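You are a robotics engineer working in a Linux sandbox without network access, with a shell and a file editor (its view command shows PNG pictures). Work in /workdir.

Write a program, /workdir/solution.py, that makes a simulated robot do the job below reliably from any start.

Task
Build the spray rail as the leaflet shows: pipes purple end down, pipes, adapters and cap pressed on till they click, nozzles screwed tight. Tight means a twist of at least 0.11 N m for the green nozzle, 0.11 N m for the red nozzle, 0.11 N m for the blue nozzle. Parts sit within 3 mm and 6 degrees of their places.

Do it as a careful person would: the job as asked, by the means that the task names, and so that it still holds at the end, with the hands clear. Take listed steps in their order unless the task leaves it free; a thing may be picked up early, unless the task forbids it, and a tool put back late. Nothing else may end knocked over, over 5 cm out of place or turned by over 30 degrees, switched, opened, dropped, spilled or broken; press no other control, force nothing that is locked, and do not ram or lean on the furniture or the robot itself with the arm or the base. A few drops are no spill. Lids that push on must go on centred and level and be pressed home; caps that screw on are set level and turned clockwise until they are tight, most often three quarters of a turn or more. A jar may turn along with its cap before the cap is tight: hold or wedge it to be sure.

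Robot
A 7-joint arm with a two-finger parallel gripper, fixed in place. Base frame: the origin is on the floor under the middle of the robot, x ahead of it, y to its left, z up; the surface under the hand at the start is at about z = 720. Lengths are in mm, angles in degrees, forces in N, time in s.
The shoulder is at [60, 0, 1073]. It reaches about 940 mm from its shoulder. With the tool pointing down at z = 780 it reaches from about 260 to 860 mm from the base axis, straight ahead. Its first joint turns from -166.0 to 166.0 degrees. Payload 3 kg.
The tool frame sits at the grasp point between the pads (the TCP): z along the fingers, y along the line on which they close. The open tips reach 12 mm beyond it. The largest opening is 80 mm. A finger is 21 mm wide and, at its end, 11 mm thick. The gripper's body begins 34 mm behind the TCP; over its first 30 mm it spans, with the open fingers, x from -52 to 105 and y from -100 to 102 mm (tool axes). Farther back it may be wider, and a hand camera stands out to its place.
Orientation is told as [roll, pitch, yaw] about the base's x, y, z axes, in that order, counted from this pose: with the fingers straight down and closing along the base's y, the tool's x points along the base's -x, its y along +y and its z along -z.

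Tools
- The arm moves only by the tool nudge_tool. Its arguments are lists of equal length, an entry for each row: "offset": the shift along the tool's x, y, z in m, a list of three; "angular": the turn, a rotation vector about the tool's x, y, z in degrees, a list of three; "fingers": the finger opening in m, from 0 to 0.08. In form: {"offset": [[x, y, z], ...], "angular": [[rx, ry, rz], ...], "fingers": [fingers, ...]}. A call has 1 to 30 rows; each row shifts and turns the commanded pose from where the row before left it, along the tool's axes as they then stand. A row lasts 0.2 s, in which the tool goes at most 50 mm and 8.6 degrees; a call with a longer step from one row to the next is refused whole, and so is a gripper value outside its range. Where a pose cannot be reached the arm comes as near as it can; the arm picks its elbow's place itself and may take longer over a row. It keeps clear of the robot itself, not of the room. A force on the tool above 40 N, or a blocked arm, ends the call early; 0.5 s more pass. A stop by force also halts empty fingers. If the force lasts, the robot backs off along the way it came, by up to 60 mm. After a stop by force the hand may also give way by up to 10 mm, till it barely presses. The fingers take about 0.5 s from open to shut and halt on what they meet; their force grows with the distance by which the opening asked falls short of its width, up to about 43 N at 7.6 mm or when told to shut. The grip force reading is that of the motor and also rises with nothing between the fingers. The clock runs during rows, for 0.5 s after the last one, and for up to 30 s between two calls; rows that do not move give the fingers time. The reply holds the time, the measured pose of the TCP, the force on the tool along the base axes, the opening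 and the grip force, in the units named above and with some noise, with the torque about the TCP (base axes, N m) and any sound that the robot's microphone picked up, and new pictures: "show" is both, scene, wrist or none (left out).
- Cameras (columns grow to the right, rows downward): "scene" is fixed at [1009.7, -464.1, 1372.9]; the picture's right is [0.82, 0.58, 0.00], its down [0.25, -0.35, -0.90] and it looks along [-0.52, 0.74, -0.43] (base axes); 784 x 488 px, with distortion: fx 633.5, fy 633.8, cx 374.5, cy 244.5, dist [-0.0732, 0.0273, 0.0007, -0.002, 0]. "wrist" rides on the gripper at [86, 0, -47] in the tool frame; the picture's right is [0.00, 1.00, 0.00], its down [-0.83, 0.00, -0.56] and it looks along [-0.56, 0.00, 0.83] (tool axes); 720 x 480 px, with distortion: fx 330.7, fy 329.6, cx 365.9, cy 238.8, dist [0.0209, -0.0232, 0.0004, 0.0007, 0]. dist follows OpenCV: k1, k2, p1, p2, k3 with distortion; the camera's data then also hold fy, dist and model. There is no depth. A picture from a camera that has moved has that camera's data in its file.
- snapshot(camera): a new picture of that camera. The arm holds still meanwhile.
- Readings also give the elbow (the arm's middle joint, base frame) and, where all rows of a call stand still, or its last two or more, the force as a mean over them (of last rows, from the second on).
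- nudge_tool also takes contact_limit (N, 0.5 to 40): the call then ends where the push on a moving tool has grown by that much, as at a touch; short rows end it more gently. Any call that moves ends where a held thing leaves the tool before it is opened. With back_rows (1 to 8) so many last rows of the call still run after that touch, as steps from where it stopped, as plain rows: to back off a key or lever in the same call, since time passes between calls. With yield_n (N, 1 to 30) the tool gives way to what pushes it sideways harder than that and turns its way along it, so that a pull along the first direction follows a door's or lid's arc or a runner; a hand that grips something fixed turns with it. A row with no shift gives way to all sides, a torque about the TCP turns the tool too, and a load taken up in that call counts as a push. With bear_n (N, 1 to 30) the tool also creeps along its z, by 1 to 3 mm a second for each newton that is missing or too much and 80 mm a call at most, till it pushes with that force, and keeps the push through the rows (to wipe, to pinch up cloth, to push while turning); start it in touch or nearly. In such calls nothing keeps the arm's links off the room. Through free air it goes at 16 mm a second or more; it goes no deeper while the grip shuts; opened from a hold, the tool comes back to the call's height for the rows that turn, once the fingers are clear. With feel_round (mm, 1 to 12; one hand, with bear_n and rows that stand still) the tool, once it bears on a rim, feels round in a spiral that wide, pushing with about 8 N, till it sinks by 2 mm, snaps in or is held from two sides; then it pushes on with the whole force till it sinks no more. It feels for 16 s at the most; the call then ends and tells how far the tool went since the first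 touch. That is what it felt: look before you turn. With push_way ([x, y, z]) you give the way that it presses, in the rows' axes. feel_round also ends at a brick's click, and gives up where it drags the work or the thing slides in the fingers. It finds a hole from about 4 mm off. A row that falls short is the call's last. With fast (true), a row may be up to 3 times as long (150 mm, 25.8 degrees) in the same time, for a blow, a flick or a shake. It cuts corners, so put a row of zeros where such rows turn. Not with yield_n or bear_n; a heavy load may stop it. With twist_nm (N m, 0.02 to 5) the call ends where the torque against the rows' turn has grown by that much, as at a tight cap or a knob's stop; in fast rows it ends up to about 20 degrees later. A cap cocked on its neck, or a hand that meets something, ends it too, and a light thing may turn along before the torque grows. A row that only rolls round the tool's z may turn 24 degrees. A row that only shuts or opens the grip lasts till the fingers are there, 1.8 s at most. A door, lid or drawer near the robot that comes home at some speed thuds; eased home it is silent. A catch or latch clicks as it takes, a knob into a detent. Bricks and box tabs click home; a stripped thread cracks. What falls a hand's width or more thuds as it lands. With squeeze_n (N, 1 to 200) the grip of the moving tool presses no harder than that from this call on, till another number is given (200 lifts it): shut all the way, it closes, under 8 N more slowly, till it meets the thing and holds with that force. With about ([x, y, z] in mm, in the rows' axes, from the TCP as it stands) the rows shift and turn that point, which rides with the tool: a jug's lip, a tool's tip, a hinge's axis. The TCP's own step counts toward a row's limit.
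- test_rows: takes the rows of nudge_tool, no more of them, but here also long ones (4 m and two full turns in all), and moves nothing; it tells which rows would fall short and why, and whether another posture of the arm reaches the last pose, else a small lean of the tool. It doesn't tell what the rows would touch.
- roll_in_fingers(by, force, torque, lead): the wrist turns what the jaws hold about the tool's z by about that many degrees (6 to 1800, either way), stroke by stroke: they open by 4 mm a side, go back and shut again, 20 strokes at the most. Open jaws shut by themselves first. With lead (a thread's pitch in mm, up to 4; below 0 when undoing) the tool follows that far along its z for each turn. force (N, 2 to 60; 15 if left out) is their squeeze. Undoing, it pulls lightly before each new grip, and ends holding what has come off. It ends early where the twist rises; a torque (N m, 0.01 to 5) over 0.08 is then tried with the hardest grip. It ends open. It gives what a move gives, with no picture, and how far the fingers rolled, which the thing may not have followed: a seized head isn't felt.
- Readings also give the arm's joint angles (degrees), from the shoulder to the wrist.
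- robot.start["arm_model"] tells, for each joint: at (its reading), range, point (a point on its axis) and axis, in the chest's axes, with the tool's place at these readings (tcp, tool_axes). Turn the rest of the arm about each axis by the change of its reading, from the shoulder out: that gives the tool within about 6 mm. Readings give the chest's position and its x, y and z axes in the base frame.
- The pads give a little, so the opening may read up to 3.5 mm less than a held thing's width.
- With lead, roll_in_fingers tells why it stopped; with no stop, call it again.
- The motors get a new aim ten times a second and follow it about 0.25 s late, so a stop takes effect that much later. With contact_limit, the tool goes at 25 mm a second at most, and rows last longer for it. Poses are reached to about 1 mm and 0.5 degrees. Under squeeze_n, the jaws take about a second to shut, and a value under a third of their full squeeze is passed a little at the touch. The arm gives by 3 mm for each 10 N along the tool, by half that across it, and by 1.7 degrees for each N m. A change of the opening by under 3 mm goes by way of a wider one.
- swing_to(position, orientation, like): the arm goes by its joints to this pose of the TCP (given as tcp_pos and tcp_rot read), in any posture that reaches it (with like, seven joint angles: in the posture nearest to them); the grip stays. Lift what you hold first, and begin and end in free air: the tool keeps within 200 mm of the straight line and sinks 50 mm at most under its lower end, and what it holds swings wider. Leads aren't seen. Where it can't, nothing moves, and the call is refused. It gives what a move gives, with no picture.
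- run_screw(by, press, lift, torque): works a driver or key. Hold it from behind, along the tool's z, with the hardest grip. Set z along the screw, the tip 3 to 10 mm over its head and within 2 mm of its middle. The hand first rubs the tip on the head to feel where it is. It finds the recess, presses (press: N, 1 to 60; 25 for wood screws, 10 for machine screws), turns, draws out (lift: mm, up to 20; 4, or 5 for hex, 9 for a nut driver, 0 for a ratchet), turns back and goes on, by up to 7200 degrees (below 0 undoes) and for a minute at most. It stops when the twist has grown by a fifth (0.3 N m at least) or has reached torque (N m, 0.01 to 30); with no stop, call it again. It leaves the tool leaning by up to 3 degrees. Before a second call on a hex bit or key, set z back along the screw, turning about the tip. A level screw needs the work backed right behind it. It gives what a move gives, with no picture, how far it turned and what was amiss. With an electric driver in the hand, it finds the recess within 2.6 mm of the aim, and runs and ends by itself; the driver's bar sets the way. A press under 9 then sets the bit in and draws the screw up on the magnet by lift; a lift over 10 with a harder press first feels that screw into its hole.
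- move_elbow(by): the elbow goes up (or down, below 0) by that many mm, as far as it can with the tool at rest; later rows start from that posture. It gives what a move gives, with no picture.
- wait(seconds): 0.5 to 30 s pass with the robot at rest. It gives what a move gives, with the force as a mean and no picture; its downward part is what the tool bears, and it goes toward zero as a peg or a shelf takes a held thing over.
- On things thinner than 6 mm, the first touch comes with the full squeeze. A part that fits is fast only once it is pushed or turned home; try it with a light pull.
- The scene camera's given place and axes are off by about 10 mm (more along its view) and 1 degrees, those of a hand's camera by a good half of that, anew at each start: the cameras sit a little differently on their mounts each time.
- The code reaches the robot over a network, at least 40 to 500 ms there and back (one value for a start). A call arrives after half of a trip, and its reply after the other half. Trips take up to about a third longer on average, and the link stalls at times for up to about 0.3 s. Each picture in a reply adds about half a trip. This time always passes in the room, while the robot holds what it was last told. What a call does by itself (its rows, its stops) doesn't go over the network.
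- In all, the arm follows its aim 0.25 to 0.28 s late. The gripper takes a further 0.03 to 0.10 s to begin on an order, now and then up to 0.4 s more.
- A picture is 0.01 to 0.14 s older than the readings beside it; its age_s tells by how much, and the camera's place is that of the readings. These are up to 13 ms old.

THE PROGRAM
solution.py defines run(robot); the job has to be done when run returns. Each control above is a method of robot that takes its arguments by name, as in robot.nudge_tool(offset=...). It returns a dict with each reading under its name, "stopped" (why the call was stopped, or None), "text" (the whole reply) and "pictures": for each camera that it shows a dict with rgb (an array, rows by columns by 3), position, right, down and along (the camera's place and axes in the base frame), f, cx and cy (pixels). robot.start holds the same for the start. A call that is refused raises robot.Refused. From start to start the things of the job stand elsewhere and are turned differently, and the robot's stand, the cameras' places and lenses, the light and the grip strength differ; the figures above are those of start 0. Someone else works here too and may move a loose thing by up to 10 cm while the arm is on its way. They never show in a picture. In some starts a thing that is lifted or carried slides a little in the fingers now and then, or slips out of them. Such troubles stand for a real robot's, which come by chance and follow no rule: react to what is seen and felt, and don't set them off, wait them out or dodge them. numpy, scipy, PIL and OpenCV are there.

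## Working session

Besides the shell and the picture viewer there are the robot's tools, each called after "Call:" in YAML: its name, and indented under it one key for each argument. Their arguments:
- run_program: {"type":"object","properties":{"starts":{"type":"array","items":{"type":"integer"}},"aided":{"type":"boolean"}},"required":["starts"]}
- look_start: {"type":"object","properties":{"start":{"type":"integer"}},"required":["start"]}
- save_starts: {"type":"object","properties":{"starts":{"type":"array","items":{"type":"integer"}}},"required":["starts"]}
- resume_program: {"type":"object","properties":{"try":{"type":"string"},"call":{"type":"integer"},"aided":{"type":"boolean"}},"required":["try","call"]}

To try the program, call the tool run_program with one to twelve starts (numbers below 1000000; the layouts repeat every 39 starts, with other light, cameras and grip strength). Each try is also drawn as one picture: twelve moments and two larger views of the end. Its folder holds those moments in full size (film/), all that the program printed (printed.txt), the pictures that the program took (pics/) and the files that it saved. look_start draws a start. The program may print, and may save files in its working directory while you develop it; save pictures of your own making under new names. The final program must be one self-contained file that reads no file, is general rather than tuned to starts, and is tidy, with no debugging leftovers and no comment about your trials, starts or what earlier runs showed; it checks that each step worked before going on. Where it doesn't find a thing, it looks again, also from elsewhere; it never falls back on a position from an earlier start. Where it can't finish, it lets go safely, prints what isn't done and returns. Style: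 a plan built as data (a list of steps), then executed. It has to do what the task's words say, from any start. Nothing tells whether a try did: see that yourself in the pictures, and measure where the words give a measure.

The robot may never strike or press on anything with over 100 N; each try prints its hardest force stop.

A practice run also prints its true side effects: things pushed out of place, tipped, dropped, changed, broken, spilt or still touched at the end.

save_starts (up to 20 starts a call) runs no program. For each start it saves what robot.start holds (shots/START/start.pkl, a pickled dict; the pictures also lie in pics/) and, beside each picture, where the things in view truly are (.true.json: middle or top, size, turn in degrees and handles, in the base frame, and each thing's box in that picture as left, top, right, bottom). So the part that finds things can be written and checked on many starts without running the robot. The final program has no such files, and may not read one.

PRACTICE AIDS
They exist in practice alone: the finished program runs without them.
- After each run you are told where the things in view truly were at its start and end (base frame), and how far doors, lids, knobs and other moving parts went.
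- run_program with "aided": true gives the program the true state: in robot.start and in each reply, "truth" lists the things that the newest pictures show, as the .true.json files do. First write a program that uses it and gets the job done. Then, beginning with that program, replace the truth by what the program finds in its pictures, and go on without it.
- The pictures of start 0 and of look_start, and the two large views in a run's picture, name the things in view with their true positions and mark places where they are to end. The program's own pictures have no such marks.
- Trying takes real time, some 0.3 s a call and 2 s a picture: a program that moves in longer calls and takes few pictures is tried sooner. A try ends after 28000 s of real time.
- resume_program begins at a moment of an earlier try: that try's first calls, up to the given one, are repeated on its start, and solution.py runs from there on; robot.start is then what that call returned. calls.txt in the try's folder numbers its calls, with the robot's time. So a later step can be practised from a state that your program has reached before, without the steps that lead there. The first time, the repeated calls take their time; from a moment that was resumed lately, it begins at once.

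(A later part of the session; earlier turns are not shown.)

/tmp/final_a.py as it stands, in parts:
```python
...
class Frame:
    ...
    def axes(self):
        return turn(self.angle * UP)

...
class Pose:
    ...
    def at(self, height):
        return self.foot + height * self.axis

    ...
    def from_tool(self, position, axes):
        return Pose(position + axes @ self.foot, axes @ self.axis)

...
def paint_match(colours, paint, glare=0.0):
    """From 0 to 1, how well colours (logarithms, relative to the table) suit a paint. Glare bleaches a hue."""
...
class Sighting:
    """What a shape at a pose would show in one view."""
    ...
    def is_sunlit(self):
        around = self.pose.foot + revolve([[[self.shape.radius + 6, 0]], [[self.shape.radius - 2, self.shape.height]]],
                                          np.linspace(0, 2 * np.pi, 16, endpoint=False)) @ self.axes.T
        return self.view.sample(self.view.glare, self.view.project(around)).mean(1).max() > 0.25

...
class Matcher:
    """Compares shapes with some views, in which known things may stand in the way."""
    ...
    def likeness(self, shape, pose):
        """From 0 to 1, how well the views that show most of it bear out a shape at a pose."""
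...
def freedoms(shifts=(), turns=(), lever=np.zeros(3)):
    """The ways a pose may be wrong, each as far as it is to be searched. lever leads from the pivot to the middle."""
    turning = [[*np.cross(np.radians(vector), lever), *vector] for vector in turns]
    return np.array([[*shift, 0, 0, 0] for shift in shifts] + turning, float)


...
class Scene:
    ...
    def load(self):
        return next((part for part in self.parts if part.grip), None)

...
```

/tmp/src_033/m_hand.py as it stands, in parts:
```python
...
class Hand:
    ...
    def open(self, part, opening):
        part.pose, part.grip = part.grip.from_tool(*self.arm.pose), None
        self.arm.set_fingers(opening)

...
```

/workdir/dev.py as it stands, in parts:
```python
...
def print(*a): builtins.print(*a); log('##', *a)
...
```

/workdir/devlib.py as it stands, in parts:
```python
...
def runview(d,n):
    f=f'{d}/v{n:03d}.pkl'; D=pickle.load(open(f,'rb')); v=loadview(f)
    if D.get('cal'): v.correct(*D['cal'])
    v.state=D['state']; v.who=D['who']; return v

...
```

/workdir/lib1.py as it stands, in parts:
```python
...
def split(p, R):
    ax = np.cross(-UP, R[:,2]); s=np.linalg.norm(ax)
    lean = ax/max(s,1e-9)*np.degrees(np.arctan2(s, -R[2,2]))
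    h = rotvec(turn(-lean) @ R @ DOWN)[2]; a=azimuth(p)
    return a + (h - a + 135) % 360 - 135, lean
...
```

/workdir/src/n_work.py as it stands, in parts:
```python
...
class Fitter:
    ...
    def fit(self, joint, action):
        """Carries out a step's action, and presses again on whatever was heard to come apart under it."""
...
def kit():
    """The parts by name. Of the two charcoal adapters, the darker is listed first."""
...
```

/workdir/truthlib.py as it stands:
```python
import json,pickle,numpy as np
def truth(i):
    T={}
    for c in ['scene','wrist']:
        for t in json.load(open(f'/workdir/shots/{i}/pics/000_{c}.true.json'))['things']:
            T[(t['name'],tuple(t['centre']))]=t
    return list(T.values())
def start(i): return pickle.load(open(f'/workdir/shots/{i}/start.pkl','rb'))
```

View /workdir/v/m.png

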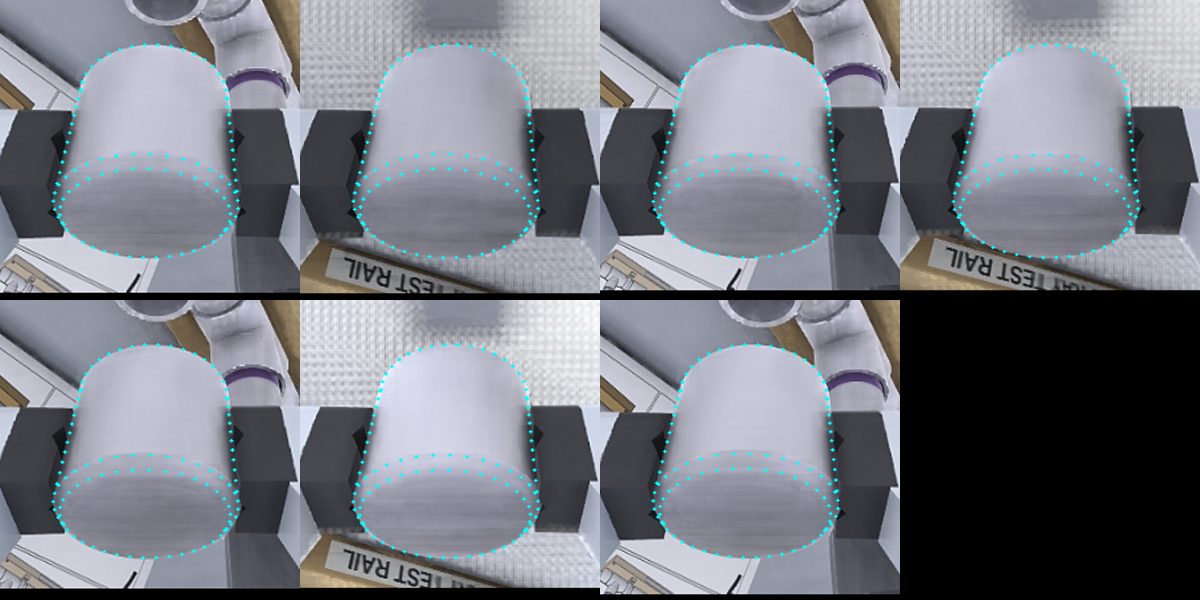

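```bash
cd /workdir && python3 - <<'EOF'
import glob,re,collections,numpy as np
D=collections.defaultdict(list)
for f in glob.glob('runs/03[0-5]_start*/log.txt'):
    for l in open(f):
        if l.startswith('   HELD'):
            name=' '.join(l.split()[1:3]); s=[float(x) for x in re.findall(r' (?:pip|ada|cap|scr|noz) (\d\.\d\d)',l)]
            if len(s)>=4: D[name].append((max(np.array(s[-4:])*[1,.9,.75,.62]),f.split('/')[1]))
for k,v in D.items():
    v.sort(); print(k,len(v),[(round(a,2),b) for a,b in v[:3]],'med %.2f'%np.median([a for a,b in v]))
for key in ('ABOVE',):
  D=collections.defaultdict(list)
  for f in glob.glob('runs/03[0-5]_start*/log.txt'):
    for l in open(f):
        if l.startswith('   '+key):
            name=' '.join(l.split()[1:3]); s=[float(x) for x in re.findall(r' (?:pip|ada|cap|scr|noz) (\d\.\d\d)',l)]
            if s: D[name].append((s[-1],f.split('/')[1]))
  for k,v in D.items():
    v.sort(); print(key,k,len(v),[(round(a,2),b) for a,b in v[:3]],'med %.2f'%np.median([a for a,b in v]))
EOF
grep -h "does not sit properly" runs/03[0-5]_start*/log.txt | sort | uniq -c; grep -n "LIKELY\b" src/*.py | head -3; du -sh runs; df -h . | tail -1
```

```text
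third screen 37 [(np.float64(0.2), '035_start63'), (np.float64(0.28), '031_start26'), (np.float64(0.28), '035_start67')] med 0.39
short riser 54 [(np.float64(0.18), '033_start53'), (np.float64(0.19), '033_start50'), (np.float64(0.22), '034_start59')] med 0.29
long riser 42 [(np.float64(0.15), '035_start63'), (np.float64(0.2), '035_start67'), (np.float64(0.21), '033_start50')] med 0.28
stub pipe 47 [(np.float64(0.14), '035_start63'), (np.float64(0.18), '031_start23'), (np.float64(0.18), '035_start67')] med 0.27
medium riser 39 [(np.float64(0.16), '032_start49'), (np.float64(0.18), '031_start27'), (np.float64(0.18), '033_start53')] med 0.28
purple adapter 35 [(np.float64(0.18), '034_start57'), (np.float64(0.2), '031_start19'), (np.float64(0.2), '034_start59')] med 0.25
black adapter 43 [(np.float64(0.1), '034_start62'), (np.float64(0.16), '034_start62'), (np.float64(0.17), '032_start48')] med 0.25
grey adapter 93 [(np.float64(0.19), '033_start51'), (np.float64(0.2), '035_start64'), (np.float64(0.21), '032_start43')] med 0.26
first screen 31 [(np.float64(0.2), '035_start63'), (np.float64(0.26), '031_start19'), (np.float64(0.29), '034_start58')] med 0.41
second screen 33 [(np.float64(0.14), '033_start53'), (np.float64(0.16), '035_start65'), (np.float64(0.3), '031_start19')] med 0.39
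red nozzle 33 [(np.float64(0.11), '034_start57'), (np.float64(0.27), '035_start63'), (np.float64(0.28), '032_start40')] med 0.37
blue nozzle 36 [(np.float64(0.19), '032_start39'), (np.float64(0.19), '035_start67'), (np.float64(0.21), '031_start23')] med 0.35
green nozzle 29 [(np.float64(0.28), '031_start41'), (np.float64(0.31), '032_start48'), (np.float64(0.31), '034_start58')] med 0.40
flush cap 30 [(np.float64(0.12), '031_start41'), (np.float64(0.12), '033_start53'), (np.float64(0.13), '031_start19')] med 0.18
ABOVE short riser 37 [(0.03, '033_start51'), (0.48, '032_start45'), (0.49, '033_start56')] med 0.57
ABOVE long riser 38 [(0.01, '035_start63'), (0.43, '033_start53'), (0.48, '031_start13')] med 0.54
ABOVE stub pipe 38 [(0.02, '035_start67'), (0.04, '035_start78'), (0.48, '033_start54')] med 0.57
ABOVE medium riser 48 [(0.02, '035_start78'), (0.02, '035_start78'), (0.02, '035_start78')] med 0.59
ABOVE purple adapter 34 [(0.38, '031_start26'), (0.38, '035_start63'), (0.39, '033_start53')] med 0.43
ABOVE black adapter 48 [(0.0, '034_start62'), (0.01, '034_start62'), (0.01, '034_start62')] med 0.44
ABOVE grey adapter 43 [(0.02, '034_start59'), (0.02, '034_start59'), (0.02, '034_start59')] med 0.39
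ABOVE first screen 34 [(0.01, '033_start55'), (0.01, '033_start55'), (0.01, '033_start55')] med 0.62
ABOVE second screen 30 [(0.01, '033_start53'), (0.01, '033_start53'), (0.41, '032_start39')] med 0.54
ABOVE third screen 28 [(0.58, '034_start58'), (0.58, '035_start67'), (0.62, '035_start63')] med 0.68
ABOVE red nozzle 54 [(0.24, '035_start63'), (0.45, '031_start23'), (0.45, '032_start43')] med 0.48
ABOVE blue nozzle 54 [(0.33, '033_start53'), (0.4, '031_start23'), (0.42, '031_start26')] med 0.47
ABOVE green nozzle 53 [(0.0, '033_start54'), (0.43, '031_start27'), (0.43, '031_start27')] med 0.47
ABOVE flush cap 28 [(0.11, '034_start61'), (0.19, '035_start64'), (0.35, '034_start61')] med 0.48
src/h_parts.py:29:SURE, LIKELY = 0.33, 0.2
src/l_scene.py:153:    def search(self, views, least=LIKELY):
src/l_scene.py:184:                elif score > LIKELY and np.linalg.norm(view.position - pose.foot) < 260:
7.4G	runs
/dev/vda        252G  8.8G   73G  11% /
```

```bash
cd /workdir && grep -n -B3 -A3 "ABOVE flush" runs/034_start61/log.txt | cut -c1-200; grep -n -B3 -A6 "ABOVE flush" runs/035_start64/log.txt | cut -c1-200; grep -n -B3 -A3 "ABOVE red" runs/035_start63/log.txt | cut -c1-200; tail -8 devlib.py
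```

```text
980-c859 t1382.6 free_hand<recover<persist [543.9, 466.4, 975.5] [-0.2, 0.0, 110.1] F [0.9, -0.3, 0.2] Mz 0.01 gap 32.0 J [46, 27, -2, 96, 1, 57, -67] 
981-c860 t1383.7 picture<look<sight_part [543.8, 466.4, 975.1] [-0.2, 0.0, 110.2] F [-1.2, 0.6, -0.2] Mz 0.03 gap 32.0 J [46, 27, -2, 96, 1, 57, -67] 
982-   snap 101
983:   ABOVE flush cap None cap 0.11 TRUE [384.0, 307.0, 737.0] tilt 90 err [160.2, 159.9, 87.9]
984-c862 t1389.4 move_freely<go_over<go_to [505.5, 494.8, 974.2] [0.0, 22.3, -36.4] F [0.6, -0.9, 0.8] Mz -0.02 gap 79.9 J [56, 30, -16, 93, 32, 67, 63] 
985-c863 t1390.5 picture<look<look_from [505.4, 495.0, 974.2] [0.0, 22.3, -36.2] F [-0.3, -0.1, -0.5] Mz 0.03 gap 79.9 J [56, 29, -16, 93, 32, 67, 63] 
986-   snap 102
--
1084-c976 t1629.3 move_freely<let_go<press [549.6, 457.8, 883.8] [-0.1, -50.1, 120.2] F [-1.2, -0.3, 0.3] Mz 0.0 gap 49.2 J [12, 40, 24, 100, 47, 52, -121] 
1085-c977 t1630.4 picture<look<sight_part [549.6, 457.9, 883.6] [-0.1, -50.1, 120.2] F [0.3, -0.7, -0.2] Mz -0.01 gap 49.2 J [12, 40, 24, 100, 47, 52, -121] 
1086-   snap 122
1087:   ABOVE flush cap -1.2 cap 0.35 TRUE [544.0, 467.0, 824.0] tilt 0 err [0.1, 0.2, 0.9]
1088-c979 t1631.5 set_fingers<run<run [549.5, 457.9, 883.6] [-0.1, -50.1, 120.2] F [-0.7, 0.1, -0.4] Mz 0.0 gap 49.2 J [12, 40, 24, 100, 47, 52, -121] 
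1089-c980 t1634.1 run<run<<module> [547.8, 457.6, 1050.4] [-0.2, -50.0, 120.2] F [-0.9, -0.2, -0.4] Mz -0.05 gap 49.2 J [10, 24, 26, 99, 45, 64, -109] 
1090-## The spray rail is built.
824-c725 t1159.6 free_hand<recover<persist [666.4, 42.9, 991.0] [-0.4, -0.1, 69.9] F [-0.8, 0.7, 0.2] Mz 0.01 gap 31.7 J [-2, 15, 6, 112, -2, 53, -64] 
825-c726 t1160.9 picture<look<sight_part [666.3, 42.7, 990.9] [-0.4, -0.1, 69.9] F [-1.0, 0.5, 0.9] Mz 0.01 gap 31.7 J [-2, 15, 6, 112, -2, 53, -64] 
826-   snap 73
827:   ABOVE flush cap None cap 0.19 TRUE [518.0, -54.0, 737.0] tilt 90 err [146.5, 98.0, 87.9]
828-c728 t1167.0 move_freely<go_over<go_to [656.2, 91.3, 974.0] [-0.3, 22.2, -76.0] F [1.2, -0.3, -0.2] Mz 0.02 gap 79.9 J [6, 18, -4, 109, 26, 60, 64] 
829-c729 t1168.2 picture<look<look_from [656.2, 91.5, 974.1] [-0.2, 22.2, -75.8] F [0.0, 0.4, 0.1] Mz -0.03 gap 79.9 J [6, 18, -3, 109, 26, 60, 64] 
830-   snap 74
831-c731 t1174.2 move_freely<go_over<go_to [632.8, 8.4, 972.6] [0.1, 22.3, 44.2] F [0.3, -0.7, -0.2] Mz 0.01 gap 79.9 J [3, 20, 2, 104, -15, 74, -32] 
832-c732 t1175.5 picture<look<look_from [632.8, 8.4, 972.6] [0.0, 22.3, 44.1] F [-0.1, -0.1, 0.3] Mz 0.02 gap 79.9 J [4, 20, 2, 104, -15, 74, -32] 
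833-   snap 75
--
980-c869 t1503.7 move_freely<let_go<press [663.7, 43.7, 885.9] [0.0, -0.1, 70.2] F [0.8, 0.2, 0.1] Mz -0.01 gap 49.3 J [17, 24, -13, 115, 8, 41, -72] 
981-c870 t1505.0 picture<look<sight_part [663.6, 43.7, 885.6] [0.0, -0.1, 70.2] F [0.0, 0.5, 0.4] Mz -0.01 gap 49.3 J [17, 24, -13, 115, 8, 41, -72] 
982-   snap 102
983:   ABOVE flush cap -1.1 cap 0.50 TRUE [665.0, 45.0, 824.0] tilt 0 err [-0.6, -1.0, 0.9]
984-c872 t1506.6 set_fingers<run<run [663.6, 43.7, 885.6] [0.0, -0.1, 70.2] F [0.8, 0.5, -0.5] Mz -0.01 gap 49.3 J [17, 24, -13, 115, 8, 41, -72] 
985-c873 t1509.3 run<run<<module> [663.6, 41.4, 1050.5] [0.0, -0.1, 70.2] F [-0.6, -0.3, 0.0] Mz -0.01 gap 49.3 J [17, 11, -14, 108, 3, 62, -68] 
986-## The spray rail is built.
929-c887 t1613.0 move_freely<let_go<screw [427.0, 460.6, 942.9] [0.0, -49.8, -139.8] F [0.3, 0.5, 0.1] Mz -0.02 gap 41.0 J [36, 54, 22, 59, -5, 118, -163] 
930-c888 t1614.1 picture<look<sight_part [427.1, 460.5, 942.6] [0.0, -49.9, -139.8] F [1.2, -0.1, 0.2] Mz 0.03 gap 41.0 J [36, 54, 22, 59, -5, 118, -163] 
931-   snap 135
932:   ABOVE red nozzle 2.5 noz 0.24 TRUE [420.0, 455.0, 884.0] tilt 20 err [-2.6, -3.1, -5.7]
933-c890 t1617.8 move_freely<go_over<go_to [416.8, 451.2, 919.8] [-0.1, 0.2, -173.5] F [0.4, 0.2, 0.2] Mz 0.03 gap 36.7 J [34, 17, 18, 121, -8, 43, -129] 
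934-c891 t1620.2 move_freely<settle<screw [417.2, 452.1, 882.5] [0.0, 0.1, -173.3] F [-0.7, -0.1, 0.3] Mz 0.0 gap 36.7 J [34, 21, 18, 122, -10, 38, -128] 
935-c892 t1621.0 move_freely<settle<grip_nozzle [418.5, 452.5, 885.5] [0.0, -0.3, -173.3] F [-1.0, -1.1, -0.3] Mz -0.02 gap 36.7 J [34, 21, 18, 121, -10, 39, -128] 
--
1056-c1013 t1774.0 set_fingers<push_on_top<screw [414.6, 452.1, 956.1] [0.0, -0.2, -168.2] F [-1.0, -0.2, -0.3] Mz -0.01 gap 31.9 J [21, 15, 31, 120, -10, 48, -133] 
1057-c1014 t1775.1 picture<look<sight_part [414.6, 452.1, 956.0] [0.0, -0.2, -168.2] F [-0.3, -0.2, 0.0] Mz 0.03 gap 31.9 J [21, 15, 31, 120, -10, 48, -133] 
1058-   snap 136
1059:   ABOVE red nozzle -0.6 noz 0.47 TRUE [417.0, 452.0, 878.0] tilt 0 err [0.4, -0.1, 0.3]
1060-== STEP blue nozzle call 1015 real 01:04:48
1061-   PLAN blue nozzle cpu 0.9 cost 8.1 grip [0.0, 0.0, 17.5] slant 0 easing 0 pick h110 lean 0 open 41 place h90 lean 0 open 41
1062-c1018 t1779.7 move_freely<go_over<take [193.9, 354.1, 860.7] [-0.1, 0.0, 109.8] F [0.2, 0.0, -0.6] Mz 0.04 gap 31.9 J [33, -3, 37, 160, 5, 22, -44] 
        pose,p.fitted,p.lightness=S['parts'][p.name]; p.pose=pose and Pose(*pose)
    return sc,parts
def views_where(word,dirs):
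    for d in dirs:
        for f in sorted(glob.glob(f'/workdir/runs/{d}/v[0-9]*.pkl')):
            D=pickle.load(open(f,'rb'))
            if word in D.get('who',''):
                v=runview('/workdir/runs/'+d,int(f[-7:-4])); v.tag=d+f[-9:-4]; yield v
```

```bash
cd /workdir && cat > hovq.py <<'EOF'
from devlib import *
import collections
LIGHTS=[None]
def colour_match(self):
    colours, glare, faces = self.colours()
    numbers, counts = np.unique(faces, return_counts=True)
    best = 0.0
    for light, trust in ([(0.0, 1.0), (0.7, 0.85)][:1 + self.is_sunlit()]+LIGHTS[0]) if len(faces) else ():
        matches = [paint_match(colours[faces == face] - light, self.shape.paints[face], glare[faces == face]).mean() for face in numbers]
        best = max(best, trust * np.exp(np.average(np.log(np.add(matches, 0.02)), weights=np.minimum(counts, 12))))
    return best
Sighting.colour_match=colour_match
K=kit(); R=collections.defaultdict(list)
for d in sorted(glob.glob('runs/03[1-5]_start*')):
    for f in sorted(glob.glob(d+'/v[0-9]*.pkl')):
        D=pickle.load(open(f,'rb'))
        if 'hover' not in D.get('who',''): continue
        held=[(n,s[1]) for n,s in D['state'].items() if s[1]]
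        if not held: continue
        name,g=held[0]; shape=K[name].shape
        if shape.kind not in ('cap','pipe'): continue
        v=runview('/workdir/'+d,int(f[-7:-4])); position,axes=v.tool
        T=[t for t in (D['truth'] or []) if t['name']==name]
        m=Matcher([v],(),0.05); expected=Pose(*g).from_tool(position,axes)
        along, across, pivot = expected.axis, np.cross(axes[:, 1], expected.axis), axes[:, 1]
        lever = expected.at(shape.height / 2) - position
        slides = [(1.0, [1.2 * across], []), (0.9, [12 * along], []), (0.75, [12 * along], [12 * pivot]),(0.62, [10 * across, 16 * along], [30 * pivot])]
        poses=[m.fit(shape, expected, freedoms(s, t, lever), 4) for _,s,t in slides]
        out=[]
        for L in ([],[(-0.35,1.0)]):
            LIGHTS[0]=L
            sc=[w[0]*m.likeness(shape,p) for w,p in zip(slides,poses)]; i=int(np.argmax(sc))
            err=np.linalg.norm(poses[i].at(shape.height/2)-T[0]['centre']) if T else -1
            out.append((i,round(sc[i],2),round(err,1),round(poses[i].tilt)))
        R[shape.kind].append((out[0][1],out[1][1]))
        if out[0][0]!=out[1][0] or out[0][1]<0.15: print(d[5:],f[-8:-4],name,out,T and T[0]['tilt'],D['finger_gap'],flush=True)
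for k,v in R.items(): print(k,len(v),np.percentile(v,[0,5,50],axis=0))
EOF
time python3 hovq.py 2>&1 | sed 's/np.float64//g'
```

```text
031_start13 v084 flush cap [(1, (0.14), (0.5), 0), (1, (0.23), (0.5), 0)] 0 32.5
031_start19 v018 short riser [(0, (0.28), (1.2), 0), (1, (0.32), (1.1), 0)] 0 25.8
031_start19 v088 flush cap [(0, (0.13), (0.9), 0), (0, (0.19), (0.9), 0)] 0 32.3
031_start25 v022 long riser [(1, (0.34), (0.4), 0), (0, (0.46), (0.4), 0)] 0 25.1
031_start26 v030 stub pipe [(0, (0.27), (0.6), 0), (1, (0.3), (0.8), 0)] 0 25.8
031_start26 v082 flush cap [(0, (0.14), (0.6), 0), (0, (0.2), (0.6), 0)] 0 32.3
031_start41 v089 flush cap [(0, (0.12), (0.3), 0), (2, (0.2), (0.8), 7)] 0 32.3
032_start43 v022 long riser [(0, (0.35), (0.9), 0), (1, (0.39), (0.8), 0)] 0 25.5
032_start45 v022 short riser [(0, (0.29), (1.2), 0), (1, (0.33), (1.0), 0)] 1 26.0
033_start53 v079 long riser [(1, (0.23), (1.2), 0), (0, (0.31), (1.5), 0)] 0 25.5
033_start53 v083 stub pipe [(2, (0.25), (0.6), 1), (0, (0.36), (0.6), 0)] 0 25.7
033_start53 v197 flush cap [(0, (0.12), (1.1), 0), (0, (0.27), (1.1), 0)] 0 32.4
033_start54 v035 long riser [(0, (0.32), (0.7), 0), (1, (0.37), (1.4), 0)] 0 25.5
034_start58 v050 medium riser [(1, (0.29), (1.0), 0), (0, (0.3), (0.6), 0)] 1 25.7
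034_start59 v054 short riser [(0, (0.22), (1.4), 0), (1, (0.3), (1.5), 0)] 0 25.7
034_start59 v063 long riser [(0, (0.25), (2.3), 0), (1, (0.34), (2.5), 0)] 0 25.8
034_start61 v121 flush cap [(1, (0.31), (0.3), 0), (0, (0.37), (0.8), 0)] 0 32.6
035_start63 v059 stub pipe [(0, (0.14), (0.8), 0), (0, (0.14), (0.8), 0)] 1 25.0
035_start63 v154 flush cap [(1, (0.14), (0.9), 0), (1, (0.22), (0.9), 0)] 0 32.5
035_start64 v030 medium riser [(0, (0.2), (0.6), 0), (1, (0.28), (0.5), 0)] 0 26.0
pipe 182 [[0.14 0.14]
 [0.2  0.24]
 [0.28 0.33]]
cap 30 [[0.12 0.19]
 [0.12 0.2 ]
 [0.17 0.27]]
real	1m54.957s
user	1m38.103s
sys	0m9.397s
```

```bash
cd /workdir && cat src/a_base.py src/k_arm.py
```

```text
"""Builds the spray rail: pipes, adapters, screens, nozzles and cap, in the order of the leaflet.

Lengths are in mm, angles in degrees, forces in N. Every part is a solid of revolution; its pose is
the middle of its lower end (its foot) and the direction of its axis.
"""
import copy
from dataclasses import dataclass, replace

import cv2
import numpy as np
from scipy.optimize import least_squares
from scipy.spatial.transform import Rotation

UP = np.array([0.0, 0.0, 1.0])
TOOL_DOWN = np.diag([-1.0, 1.0, -1.0])
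SHOULDER = np.array([60.0, 0.0, 1073.0])
TABLE_Z = 720.0


class Trouble(Exception):
    """A step did not work out; the text says what was seen or felt."""


# ---------------------------------------------------------------- geometry

def unit(v):
    return v / np.maximum(np.linalg.norm(v, axis=-1, keepdims=True), 1e-9)


def turn(vector):
    return Rotation.from_rotvec(vector, degrees=True).as_matrix()


def turn_vector(matrix):
    return Rotation.from_matrix(matrix).as_rotvec(degrees=True)


def turn_between(axes, other_axes):
    return np.linalg.norm(turn_vector(axes.T @ other_axes))


def level(angle):
    """The horizontal unit vector at this angle from the base's x."""
    return np.array([np.cos(np.radians(angle)), np.sin(np.radians(angle)), 0.0])


def bearing(v):
    return np.degrees(np.arctan2(v[1], v[0]))


def angle_between(a, b):
    return np.degrees(np.arctan2(np.linalg.norm(np.cross(a, b)), a @ b))


def shortest_turn(a, b):
    """The rotation vector that takes direction a to direction b."""
    return unit(np.cross(a, b)) * angle_between(a, b)


def at_height(point, z):
    return np.array([point[0], point[1], z], float)


def attitude(heading, pitch=0.0):
    """Tool axes: the hand's camera looks towards the heading; a positive pitch lifts the camera."""
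    return turn(heading * UP) @ turn([0.0, pitch, 0.0]) @ TOOL_DOWN


def lean_of(axes):
    return np.degrees(np.arccos(np.clip(-axes[2, 2], -1, 1)))


def heading_and_lean(position, axes):
    """Splits tool axes into a heading, unwrapped to suit the last joint, and a lean from the vertical."""
    lean = shortest_turn(-UP, axes[:, 2])
    heading = turn_vector(turn(-lean) @ axes @ TOOL_DOWN)[2]
    outward = bearing(position - SHOULDER)
    return outward + (heading - outward + 135) % 360 - 135, lean


def forearm_slant(length):
    """The angle by which the forearm points below the line from the shoulder to a wrist this far away."""
    return np.degrees(np.arccos(min((length ** 2 + 393 ** 2 - 327 ** 2) / (2 * length * 393), 1))) + 12


def wrist_bend(flange, along):
    """How far the hand stays bent down from the forearm, less what a sideways lean needs. Below 0 the wrist flips."""
    outward = unit(flange * [1, 1, 0])
    lean = np.arctan2(along @ outward, -along[2])
    out, up = flange @ outward - 88 * np.cos(lean), flange[2] - 88 * np.sin(lean)
    sideways = np.arcsin(min(abs(along[0] * outward[1] - along[1] * outward[0]), 1))
    return np.degrees(np.arctan2(out, -up) - lean - 0.25 * sideways) - forearm_slant(np.hypot(out, up)) + 4


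def reach_margin(position, axes):
    """How far (mm, or degrees for the joints of the wrist) a pose is inside what the arm can do."""
    flange = position - 207 * axes[:, 2] - SHOULDER
    along = flange @ axes[:, 2]
    across = np.linalg.norm(flange - along * axes[:, 2])
    stretch = np.hypot(along, across - 88)
    heading = heading_and_lean(position, axes)[0] - bearing(position - SHOULDER)
    inner = min(np.linalg.norm(flange[:2]), np.linalg.norm((position - SHOULDER)[:2])) - 240
    bend = max(wrist_bend(flange, axes[:, 2]), 8 - lean_of(axes))
    return min(711 - stretch, inner, heading + 105, 195 - heading, 4 * bend)


# ---------------------------------------------------------------- the arm

STILL = np.zeros((2, 3))
SIDEWAYS_GIVE = 0.15


def poses_between(start, end, step):
    """Tool poses from one to another: round the shoulder rather than past it, easing in and out of long moves."""
    def polar(point, axes):
        (heading, lean), around = heading_and_lean(point, axes), bearing(point - SHOULDER)
        return np.r_[around, np.linalg.norm((point - SHOULDER)[:2]), point[2], heading, lean @ turn(around * UP)]

    first, last = polar(*start), polar(*end)
    change = last - first
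    length = np.linalg.norm([np.radians(change[0]) * max(first[1], last[1]), change[1], change[2]])
    swaying = abs(change[0]) * np.radians(np.linalg.norm([first[4:], last[4:]]))
    turning = abs(change[3]) + np.linalg.norm(change[4:]) + swaying
    count = int(np.ceil(max(length / step, turning / 8, 1)))
    speeds = np.ones(count) if count < 3 or step < 10 else np.r_[0.5, np.ones(count - 1), 0.5]
    poses = []
    for share in np.cumsum(speeds) / speeds.sum():
        around, out, z, heading, *lean = first + share * change
        poses.append((at_height(SHOULDER + out * level(around), z), turn(turn(around * UP) @ lean) @ attitude(heading)))
    return poses


def rows_through(poses):
    """The shifts and turns, in tool axes, that lead from each pose to the next."""
    return [(axes.T @ (there - here), turn_vector(axes.T @ next_axes))
            for (here, axes), (there, next_axes) in zip(poses, poses[1:])]


class Arm:
    """Moves the tool to poses in the base frame and keeps the newest readings."""

    def __init__(self, robot):
        self.robot = robot
        self.opening = 80.0
        self.sounds = []
        self.came_apart = False
        self.read(robot.start)

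    def read(self, reply):
        self.position = np.array(reply["tcp_pos"], float)
        self.axes = Rotation.from_euler("xyz", reply["tcp_rot"], degrees=True).as_matrix() @ TOOL_DOWN
        self.force = np.array(reply["wrist_force"], float)
        self.twist = reply["moment"][2]
        self.gap = reply["finger_gap"]
        self.joints = reply["joint angles"]
        self.stopped = reply.get("stopped") or ("a link touched something" if "leant on" in reply["text"] else None)
        self.fell_short = "out of reach" in reply["text"]
        for sound in (line for line in reply["text"].splitlines() if line.startswith("heard")):
            self.sounds.append(sound)
            if "pop" in sound or "snap" in sound:
                self.came_apart = sound.rfind("pop") > sound.rfind("snap")

    def call(self, control, **arguments):
        try:
            self.read(control(**arguments))
        except self.robot.Refused as refusal:
            raise Trouble(f"the robot refused a move ({refusal})") from None

    @property
    def pose(self):
        return self.position, self.axes

    @property
    def heading(self):
        return heading_and_lean(*self.pose)[0]

    def heard(self, *words):
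        return any(word in sound for sound in self.sounds for word in words)

    def arguments(self, rows):
        shifts, turns = np.array(rows, float).transpose(1, 0, 2)
        return dict(offset=(shifts / 1000).tolist(), angular=turns.tolist(), fingers=[self.opening / 1000] * len(rows))

    def run_rows(self, rows, **options):
        """Rows are (shift, turn) in tool axes. Tells whether they ran to their end."""
        for first in range(0, len(rows), 30):
            self.call(self.robot.nudge_tool, **self.arguments(rows[first:first + 30]), **options)
            if self.stopped or self.fell_short:
                return False
        return True

    def set_fingers(self, opening, **options):
        self.opening = float(np.clip(opening, 0, 80))
        self.run_rows([STILL], **options)

    def relief(self):
        """The shift that takes away the present sideways push on the tool."""
        return SIDEWAYS_GIVE * self.force * [1, 1, 0] @ self.axes

    def bear(self, force, rows, **options):
        """Pushes straight down with a force."""
        first = STILL if "feel_round" in options else (self.relief(), STILL[1])
        down = (-UP @ self.axes).tolist()
        return self.run_rows([first] + [STILL] * (rows - 1), bear_n=force, push_way=down, **options)

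    def ramp_push(self, force):
        """Changes the downward push in steps, so that the arm's give does not load the work sideways."""
        for level_now in np.linspace(self.force[2], force, int(abs(force - self.force[2]) / 7) + 2)[1:]:
            self.bear(float(np.clip(level_now, 1, 30)), 4, yield_n=2)

    def ease_off(self):
        """Takes the push off again, so that the hand stays put when it opens."""
        self.ramp_push(1.5)

    def roll(self, angle, step, **options):
        """Turns the tool clockwise about its axis, step degrees a row at most. A pushing tool gives way sideways."""
        count, shift = int(np.ceil(abs(angle) / step)), STILL[0]
        if "bear_n" in options:
            shift, options["yield_n"] = self.relief(), 2
        return self.run_rows([(shift * (row == 0), [0, 0, angle / count]) for row in range(count)], **options)

    def raise_elbow(self):
        if abs(self.joints[2]) > 27:
            self.call(self.robot.move_elbow, by=200)

    def untangle(self):
        """If the wrist or the shoulder has flipped over, rises and swings into the usual posture."""
        if abs(self.joints[2]) < 80 and abs(self.joints[4]) < 115 and self.joints[5] > -12:
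            return
        outward = float(bearing(self.position - SHOULDER))
        easy = at_height(SHOULDER + 400 * level(outward), 1120)
        if self.move(at_height(self.position, max(self.position[2], 1000)), step=20):
            self.move(easy, step=20)
        usual = [outward, -25, 0, 140, 0, 70, 0]
        self.call(self.robot.swing_to, position=easy.tolist(), orientation=[0, 0, outward], like=usual)

    def move(self, position, axes=None, step=40.0, **options):
        poses = poses_between(self.pose, (position, self.axes if axes is None else axes), step)
        return self.run_rows(rows_through([self.pose] + poses), **options)

    def move_freely(self, position, axes=None, step=40.0, **options):
        """A move through free air, which has to arrive."""
        for _ in range(3):
            if self.move(position, axes, step, **options) or (options and np.linalg.norm(self.position - position) < 2):
                return
            if self.stopped:
                raise Trouble(f"the arm was stopped on its way ({self.stopped})")
        if np.linalg.norm(self.position - position) > 8:
            raise Trouble("the arm could not reach a place")

    def settle(self, position, axes, tolerance=0.6, **options):
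        """Moves to a pose and corrects what the joints' friction leaves."""
        for _ in range(5):
            self.move_freely(position, axes, 4 if options else 15, **options)
            miss = np.linalg.norm((position - self.position) * [1, 1, 0.6])
            if (miss < tolerance and turn_between(self.axes, axes) < 0.7) or self.stopped:
                break

    def can_reach(self, *stations):
        """Asks the robot whether it could go through these poses."""
        poses = [self.pose]
        for station in stations:
            leg = poses_between(poses[-1], station, 40)
            poses += leg[::-int(np.ceil(len(leg) / 9))][::-1]
        return "every row is in reach" in self.robot.test_rows(**self.arguments(rows_through(poses)))["text"]

    def picture(self):
        self.call(self.robot.wait, seconds=0.5)
        return View(self.robot.snapshot(camera="wrist")["pictures"]["wrist"], self.pose, self.gap)
```

```bash
cd /workdir && cat src/c_rail.py src/g_bench.py src/h_parts.py
```

```text
# ---------------------------------------------------------------- finding the rail

SOCKET_OFFSETS = (-135.0, -45.0, 45.0, 135.0)
SOCKET_RIM_Z, SOCKET_FLOOR_Z, RAIL_BOARD_Z = 797.0, 778.0, 738.0


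@dataclass
class Frame:
    """A place and a direction on the table. For the rail, u runs from the inlet and v away from its label."""
    middle: np.ndarray
    angle: float

    def point(self, u, v, z=TABLE_Z):
        u, v, z = (np.asarray(c, float)[..., None] for c in (u, v, z))
        return at_height(self.middle, 0) + u * level(self.angle) + v * level(self.angle + 90) + z * UP

    def local(self, points):
        offset = np.asarray(points) - self.middle
        return offset @ level(self.angle), offset @ level(self.angle + 90)

    @property
    def axes(self):
        return turn(self.angle * UP)

    def grid(self, u_range, v_range, step, z):
        return self.point(*np.meshgrid(np.arange(*u_range, step), np.arange(*v_range, step)), z)


def woodiness(colours):
    """1 for the colour of wood or brass, 0 for grey."""
    red, green, blue = np.moveaxis(colours, -1, 0)
    return np.clip((red - blue - 0.2) / 0.2, 0, 1) * np.clip((green - blue - 0.05) / 0.1, 0, 1)


def seen_as(views, points, measure):
    """The mean of a measure of colour at some points, over the views that show them."""
    total, count = 0, 1e-3
    for view in views:
        pixels = view.project(points)
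        shown = view.shows(pixels)
        total, count = total + measure(view.sample(view.colours, pixels)) * shown, count + shown
    return total / count


def mouthness(colours, step):
    """How much each place of a map with cells of this size looks like a socket's light rim round its dark mouth."""
    radius = np.hypot(*np.mgrid[-7:8, -7:8]) * step
    rim, hole = np.exp(-((radius - 15.2) / 2) ** 2), 1.0 * (radius < 10)
    contrast = cv2.filter2D(colours.mean(-1), -1, rim / rim.sum() - hole / hole.sum())
    return cv2.dilate(contrast.clip(-0.2, 0.6) / 0.6, np.ones((2, 2)))


def find_rail(views):
    """The best place for four mouths in a row over a wooden board, and a score from 0 to 1."""
    step, extent = 3.0, (-1000, 1000)
    plane = Frame(np.zeros(3), 0.0)
    mouth = seen_as(views, plane.grid(extent, extent, step, SOCKET_RIM_Z), lambda colours: mouthness(colours, step))
    wood = cv2.blur(seen_as(views, plane.grid(extent, extent, step, RAIL_BOARD_Z), woodiness), (3, 3))
    rows, columns = np.nonzero(mouth > 0.3)
    first = plane.point(extent[0] + step * columns, extent[0] + step * rows)

    def values(image, points):
        cells = ((points[..., :2] - extent[0]) / step).round().astype(int).clip(0, len(image) - 1)
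        return image[cells[..., 1], cells[..., 0]]

    best = (0.0, None)
    for angle in np.arange(-180, 180, 1.0):
        row = Frame(np.zeros(3), angle)
        middles = first - row.point(SOCKET_OFFSETS[1], 0, 0)
        distance = middles @ level(angle + 90)
        middles = middles[(distance > 300) & (np.linalg.norm(middles[:, :2], axis=1) < 950), None]
        if len(middles):
            mouths = values(mouth, middles + row.point(SOCKET_OFFSETS, 0, 0))
            strips = [values(wood, middles + row.point(np.arange(-180, 181, 30), v, 0)).mean(1) for v in (-34, 34)]
            scores = 0.3 * mouths.mean(1) + 0.3 * mouths.min(1) + 0.4 * np.maximum(*strips)
            if scores.max() > best[0]:
                best = (scores.max(), Frame(middles[scores.argmax(), 0], angle))
    return best


# ---------------------------------------------------------------- what stands fixed on the bench

LEAFLET_WIDTH, LEAFLET_TOP_Z, LEAFLET_SLANT = 420.0, 985.0, 27.0


def measure_rail(views, rough):
    """The rail's frame from its four sockets, which may lie one place to either side of the rough frame's."""
    matcher, rims, scores = Matcher(views), [], []
    for u in np.arange(-225, 226, 90):
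        pose = matcher.fit(SOCKET, Pose(rough.point(u, 0, SOCKET_RIM_Z - SOCKET.height), UP), level_freedoms(16))
        rims.append(pose.foot)
        scores.append(matcher.likeness(SOCKET, pose))
    first = np.argmax([min(scores[i:i + 4]) for i in range(3)])
    rims = np.array(rims[first:first + 4])
    rail = Frame(rims.mean(0), bearing(np.array(SOCKET_OFFSETS) @ rims))
    if min(scores[first:first + 4]) < 0.15 or np.abs(rail.point(SOCKET_OFFSETS, 0) - rims)[:, :2].max() > 2.5:
        raise Trouble("the rail's four sockets are not in view")
    return rail


def tableness(colours):
    red, green, blue = np.moveaxis(colours, -1, 0)
    return (np.hypot(red - green, blue - green) < 0.055) & (green > -0.5) | (green > 0.4)


def socket_places(views, rail):
    """The middles of the sockets' floors, counted from the brass inlet."""
    brass = [seen_as(views, rail.point(side * np.arange(178, 200, 3), 0, 765), woodiness).mean() for side in (-1, 1)]
    return rail.point(SOCKET_OFFSETS if brass[0] > brass[1] else SOCKET_OFFSETS[::-1], 0, SOCKET_FLOOR_Z)


@dataclass
class Obstacle:
    """A box of these half sizes whose x-y section is grown by a radius; so also a cylinder along its z."""
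    middle: np.ndarray
    axes: np.ndarray
    half: tuple
    radius: float = 0.0
    firm: bool = False

    @property
    def top(self):
        return self.middle[2] + np.abs(self.axes[2]) @ self.half + self.radius * np.hypot(*self.axes[2, :2])

    def distance(self, points):
        beyond = np.abs((points - self.middle) @ self.axes) - self.half
        x, y, z = beyond[..., 0], beyond[..., 1], beyond[..., 2]
        side = np.hypot(np.maximum(x, 0), np.maximum(y, 0)) + np.minimum(np.maximum(x, y), 0) - self.radius
        return np.hypot(np.maximum(side, 0), np.maximum(z, 0)) + np.minimum(np.maximum(side, z), 0)


def slab(frame, half_u, half_v, top, u=0.0, v=0.0):
    return Obstacle(frame.point(u, v, top - 500), frame.axes, (half_u, half_v, 500))


def cylinder(pose, radius, height):
    return Obstacle(pose.at(height / 2), turn(shortest_turn(UP, pose.axis + 1e-6)), (0, 0, height / 2), radius)


def best_run(values):
    """The first and last index of the stretch with the greatest sum."""
    sums = np.r_[0, np.cumsum(values)]
    last = np.argmax(sums - np.minimum.accumulate(sums))
    return np.array([np.argmin(sums[:last + 1]), last])


def find_leaflet(points, rail):
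    """The slanted sheet behind the rail, from the points that were seen above the table."""
    u, v = rail.local(points)
    points = points[(points[:, 2] > TABLE_Z + 15) & (v > 70) & (v < 400) & (np.abs(u) < 400)]
    best = []
    for yaw in np.arange(-25, 25.1, 0.5):
        axes = turn((rail.angle + yaw) * UP) @ turn([-LEAFLET_SLANT, 0, 0])
        depth = points @ axes[:, 1]
        close = np.abs(depth - depth[:, None]) < 3
        if len(points) and close.sum(1).max() > len(best):
            best, best_axes = points[close[close.sum(1).argmax()]], axes
    if len(best) < 15:
        raise Trouble("the leaflet is not in view")
    across = np.sort(best @ best_axes[:, 0])[[0, -1]]
    middle = best_axes @ [across.mean(), np.median(best @ best_axes[:, 1]) + 60, best.mean(0) @ best_axes[:, 2]]
    top_z = LEAFLET_TOP_Z - 60 * np.sin(np.radians(LEAFLET_SLANT))
    middle = middle + best_axes[:, 2] * (top_z - middle[2]) / best_axes[2, 2]
    half_width = max(LEAFLET_WIDTH - np.ptp(across) / 2, np.ptp(across) / 2)
    return Obstacle(middle - 200 * best_axes[:, 2], best_axes, (half_width, 60, 200))


def find_boards(views, rail, limits):
    """The loose wooden boards: their flat tops, and the rows of pegs or cups on them."""
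    step = 2.0
    grid = rail.grid(*limits, step, TABLE_Z + 9)
    u, v = rail.local(grid)
    wood = (seen_as(views, grid, woodiness) > 0.5) & ((np.abs(u) > 198) | (np.abs(v) > 60))
    wood = cv2.morphologyEx(wood.astype(np.uint8), cv2.MORPH_CLOSE, np.ones((3, 3)))
    count, labels = cv2.connectedComponents(cv2.morphologyEx(wood, cv2.MORPH_OPEN, np.ones((4, 4))))
    flats, rows = [], []
    for label in range(1, count):
        middle, sides, angle = cv2.minAreaRect(grid[labels == label][:, :2].astype(np.float32))
        if max(sides) > 110 and min(sides) < 80:
            frame = Frame(at_height(middle, 0), angle + 90 * (sides[1] > sides[0]))
            half, top, peg_top = (max(sides) / 2 + 2, 730, 747) if max(sides) > 185 else (max(sides) / 2 + 2, 728, 738)
            flats.append(slab(frame, half, min(sides) / 2 + 1, top))
            rows.append(slab(frame, half - 16, 11, peg_top))
    return flats, rows


class Bench:
    """The rail, the table's extent and everything on it that is no part of the job."""

    def __init__(self, views, rough_rail, points):
        self.rail = rail = measure_rail(views, rough_rail)
        self.sockets = socket_places(views, rail)
        table = seen_as(views, rail.grid((-800, 800), (-480, 600), 4, TABLE_Z), tableness) - 0.5
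        first, last = best_run(table[50:140].mean(0))
        self.limits = (4.0 * np.array([first, last]) - 800, 4.0 * best_run(table[:, first:last].mean(1)) - 480)
        (left, right), (_, back) = self.limits
        flats, pegs = find_boards(views, rail, self.limits)
        self.flats = flats + [slab(rail, 190, 42, RAIL_BOARD_Z)]
        self.walls = [slab(rail, 200, 900, 1400, u=left - 200), slab(rail, 200, 900, 1400, u=right + 300),
                      slab(rail, 900, 200, 1400, v=back + 200), find_leaflet(points, rail)]
        downstream = unit(self.sockets[3] - self.sockets[0])
        self.manifold = [cylinder(Pose(at_height(self.sockets[0] - 72 * downstream, 761), downstream), 19, 388)]
        self.manifold += [cylinder(Pose(floor, UP), 17, SOCKET_RIM_Z - SOCKET_FLOOR_Z) for floor in self.sockets]
        self.manifold = [replace(piece, firm=True) for piece in self.manifold]
        self.rail_body = self.manifold + self.flats[-1:]
        clamps = [slab(rail, 10, 34, 744, u=u) for u in (-90, 90)]
        table_top = slab(rail, 2000, 2000, TABLE_Z)
        self.obstacles = self.flats + pegs + self.walls + self.manifold + clamps + [table_top]

    def floors_near(self, point):
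        """The heights that a thing seen near this point may rest on."""
        distances = [flat.distance(at_height(point, TABLE_Z - 100)) for flat in self.flats]
        tops = [flat.top for flat, distance in zip(self.flats, distances) if distance < 10]
        return tops + [TABLE_Z] * bool(min(distances) > -14)


# ---------------------------------------------------------------- finding the parts

@dataclass(eq=False)
class Part:
    """A loose part has a pose once it is found, and a grip instead while it is held."""
    name: str
    shape: Shape
    paint: str
    pose: Pose = None
    grip: Pose = None
    fitted: bool = False
    lightness: float = None

    def obstacles(self):
        if self.shape.kind == "adapter":
            return [cylinder(self.pose, 16.5, 26), cylinder(self.pose, 9, self.shape.height)]
        return [cylinder(self.pose, self.shape.radius + 0.3, self.shape.height)]

    @property
    def middle(self):
        return self.pose.at(self.shape.height / 2)

    @property
    def top(self):
        return self.pose.at(self.shape.height)


PAINTED_HEIGHT = 12.0
SURE, LIKELY = 0.33, 0.2


def peaks_of(score, grid, bench, least):
    """The places where a map of the bench peaks, the highest first."""
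    score = score.astype(np.float32)
    peaks = (score == cv2.dilate(score, np.ones((9, 9)))) & (score > least)
    places = grid[peaks][np.argsort(-score[peaks])]
    free = np.min([thing.distance(places * [1, 1, 0] + 761 * UP) for thing in bench.walls + bench.manifold], 0) > 3
    return places[free]


def spots(views, bench, z, paint):
    """Where the views agree on a patch of this paint at this height."""
    step = 2.5
    grid = bench.rail.grid(*bench.limits, step, z + 2)
    stricter = {"white": -0.3, "charcoal": 0.3, "dark": 0.3}.get(paint, 0)
    share = seen_as(views, grid, lambda colours: paint_match(colours + stricter, paint))
    contrast = cv2.GaussianBlur(share, (0, 0), 4 / step) - 0.6 * cv2.GaussianBlur(share, (0, 0), 20 / step)
    return peaks_of(contrast, grid, bench, 0.08)


def rings(views, bench, z, radius):
    """Where the views agree on a round edge of this radius at this height."""
    step = 2.0
    grid = bench.rail.grid(*bench.limits, step, z)
    y, x = np.mgrid[-11:12, -11:12] * step
    ring = np.exp(-((np.hypot(x, y) - radius) / 1.5) ** 2 + 2j * np.arctan2(y, x))

    def roundness(colours):
        xx, xy, yy = np.moveaxis(edge_tensor(100 * np.exp(colours)), -1, 0)
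        return cv2.filter2D(xx - yy, -1, ring.real) + cv2.filter2D(2 * xy, -1, ring.imag)

    return peaks_of(seen_as(views, grid, roundness) / np.abs(ring).sum(), grid, bench, 0.15)


def rest_freedoms(pose, size):
    """How a part that stands or lies on a level floor can be out of place."""
    return freedoms(size * np.eye(3)[:2], [] if abs(pose.axis[2]) > 0.9 else [min(size, 8) * UP])


def guesses(matcher, bench, part, posture, taken):
    """Rough poses for a part that stands (1), lies (0) or stands on its head (-1)."""
    shape = part.shape
    marks = [(PAINTED_HEIGHT, spots, part.paint)]
    if shape.kind == "adapter" and posture == 1:
        marks.append((shape.height, spots, "dark"))
    if shape.kind == "pipe" and posture == 1:
        marks.append((shape.height, rings, shape.radius - 1.5))
    if shape.kind == "cap" and posture:
        marks = [(shape.height * (posture == 1), rings, shape.radius - 0.5)]
    lying = [unit(level(angle) + taper * UP) for taper in shape.tapers for angle in range(0, 360, 15)]
    axes = [posture * UP] if posture else lying
    for height, finder, feature in marks:
        z = shape.resting(np.zeros(3), height, axes[0], TABLE_Z).at(height)[2]
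        places = finder(matcher.views, bench, z, feature)
        for spot in [spot for spot in places if all(thing.distance(spot) > 1 for thing in taken)][:8]:
            poses = [shape.resting(spot, height, axis, floor) for floor in bench.floors_near(spot) for axis in axes]
            best = Matcher([sighting.view for sighting in matcher.sightings(shape, poses[0], 3)])
            suits = [max([s.colour_match() for s in best.sightings(shape, pose)], default=0) for pose in poses]
            yield from (pose for pose, suit in zip(poses, suits) if suit > max(0.12, 0.7 * max(suits)))


def turned_round(shape, pose):
    """A resting part's pose with its two ends swapped."""
    axis = pose.axis * [-1, -1, -1 if abs(pose.axis[2]) > 0.9 else 1]
    return Pose(pose.at(shape.height / 2) - shape.height / 2 * axis, axis)


def finds_near(matcher, shape, guess):
    """The fits near a rough pose, with their likeness. A promising one is also tried with its ends swapped."""
    pose, finds = matcher.fit(shape, guess, rest_freedoms(guess, shape.radius + 5), 2), []
    if matcher.likeness(shape, pose) > 0.08:
        for way in (pose, turned_round(shape, pose)):
            way = matcher.fit(shape, way, rest_freedoms(way, 4), 2)
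            finds.append((matcher.likeness(shape, way) * (1 if way.tilt < 45 else 0.9), shape, way))
    return finds


def share_out(finds, wanted, taken, least):
    """Gives each part its best find, the surest first, with none in a place that is already taken."""
    chosen = {}
    for score, shape, pose in sorted(finds, key=lambda find: -find[0]):
        core = pose.at(np.linspace(4, shape.height - 4, 6)[:, None])
        takers = [part for part in wanted if part.shape is shape and part not in chosen]
        if takers and score > least and all(thing.distance(core).min() > 2 for thing in taken):
            chosen[takers[0]] = (score, pose)
            taken = taken + [cylinder(pose, shape.radius + 1, shape.height)]
    return chosen


def search(views, bench, wanted, taken, least):
    """Looks for parts in some views, and gives a pose to those that it finds with at least this likeness."""
    matcher, finds, chosen = Matcher(views, bench.rail_body + taken), [], {}
    for posture in (1, -1, 0):
        sure = [part for part, (score, _) in chosen.items() if score > SURE]
        known = taken + [cylinder(chosen[part][1], part.shape.radius, part.shape.height) for part in sure]
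        for shape, part in {part.shape: part for part in wanted if part not in sure}.items():
            for guess in guesses(matcher, bench, part, posture, known):
                finds += finds_near(matcher, shape, guess)
        chosen = share_out(finds, wanted, taken, least)
    for part, (_, pose) in chosen.items():
        part.pose = matcher.fit(part.shape, pose, rest_freedoms(pose, 1.5))
        part.lightness = matcher.lightness(part.shape, part.pose)
```

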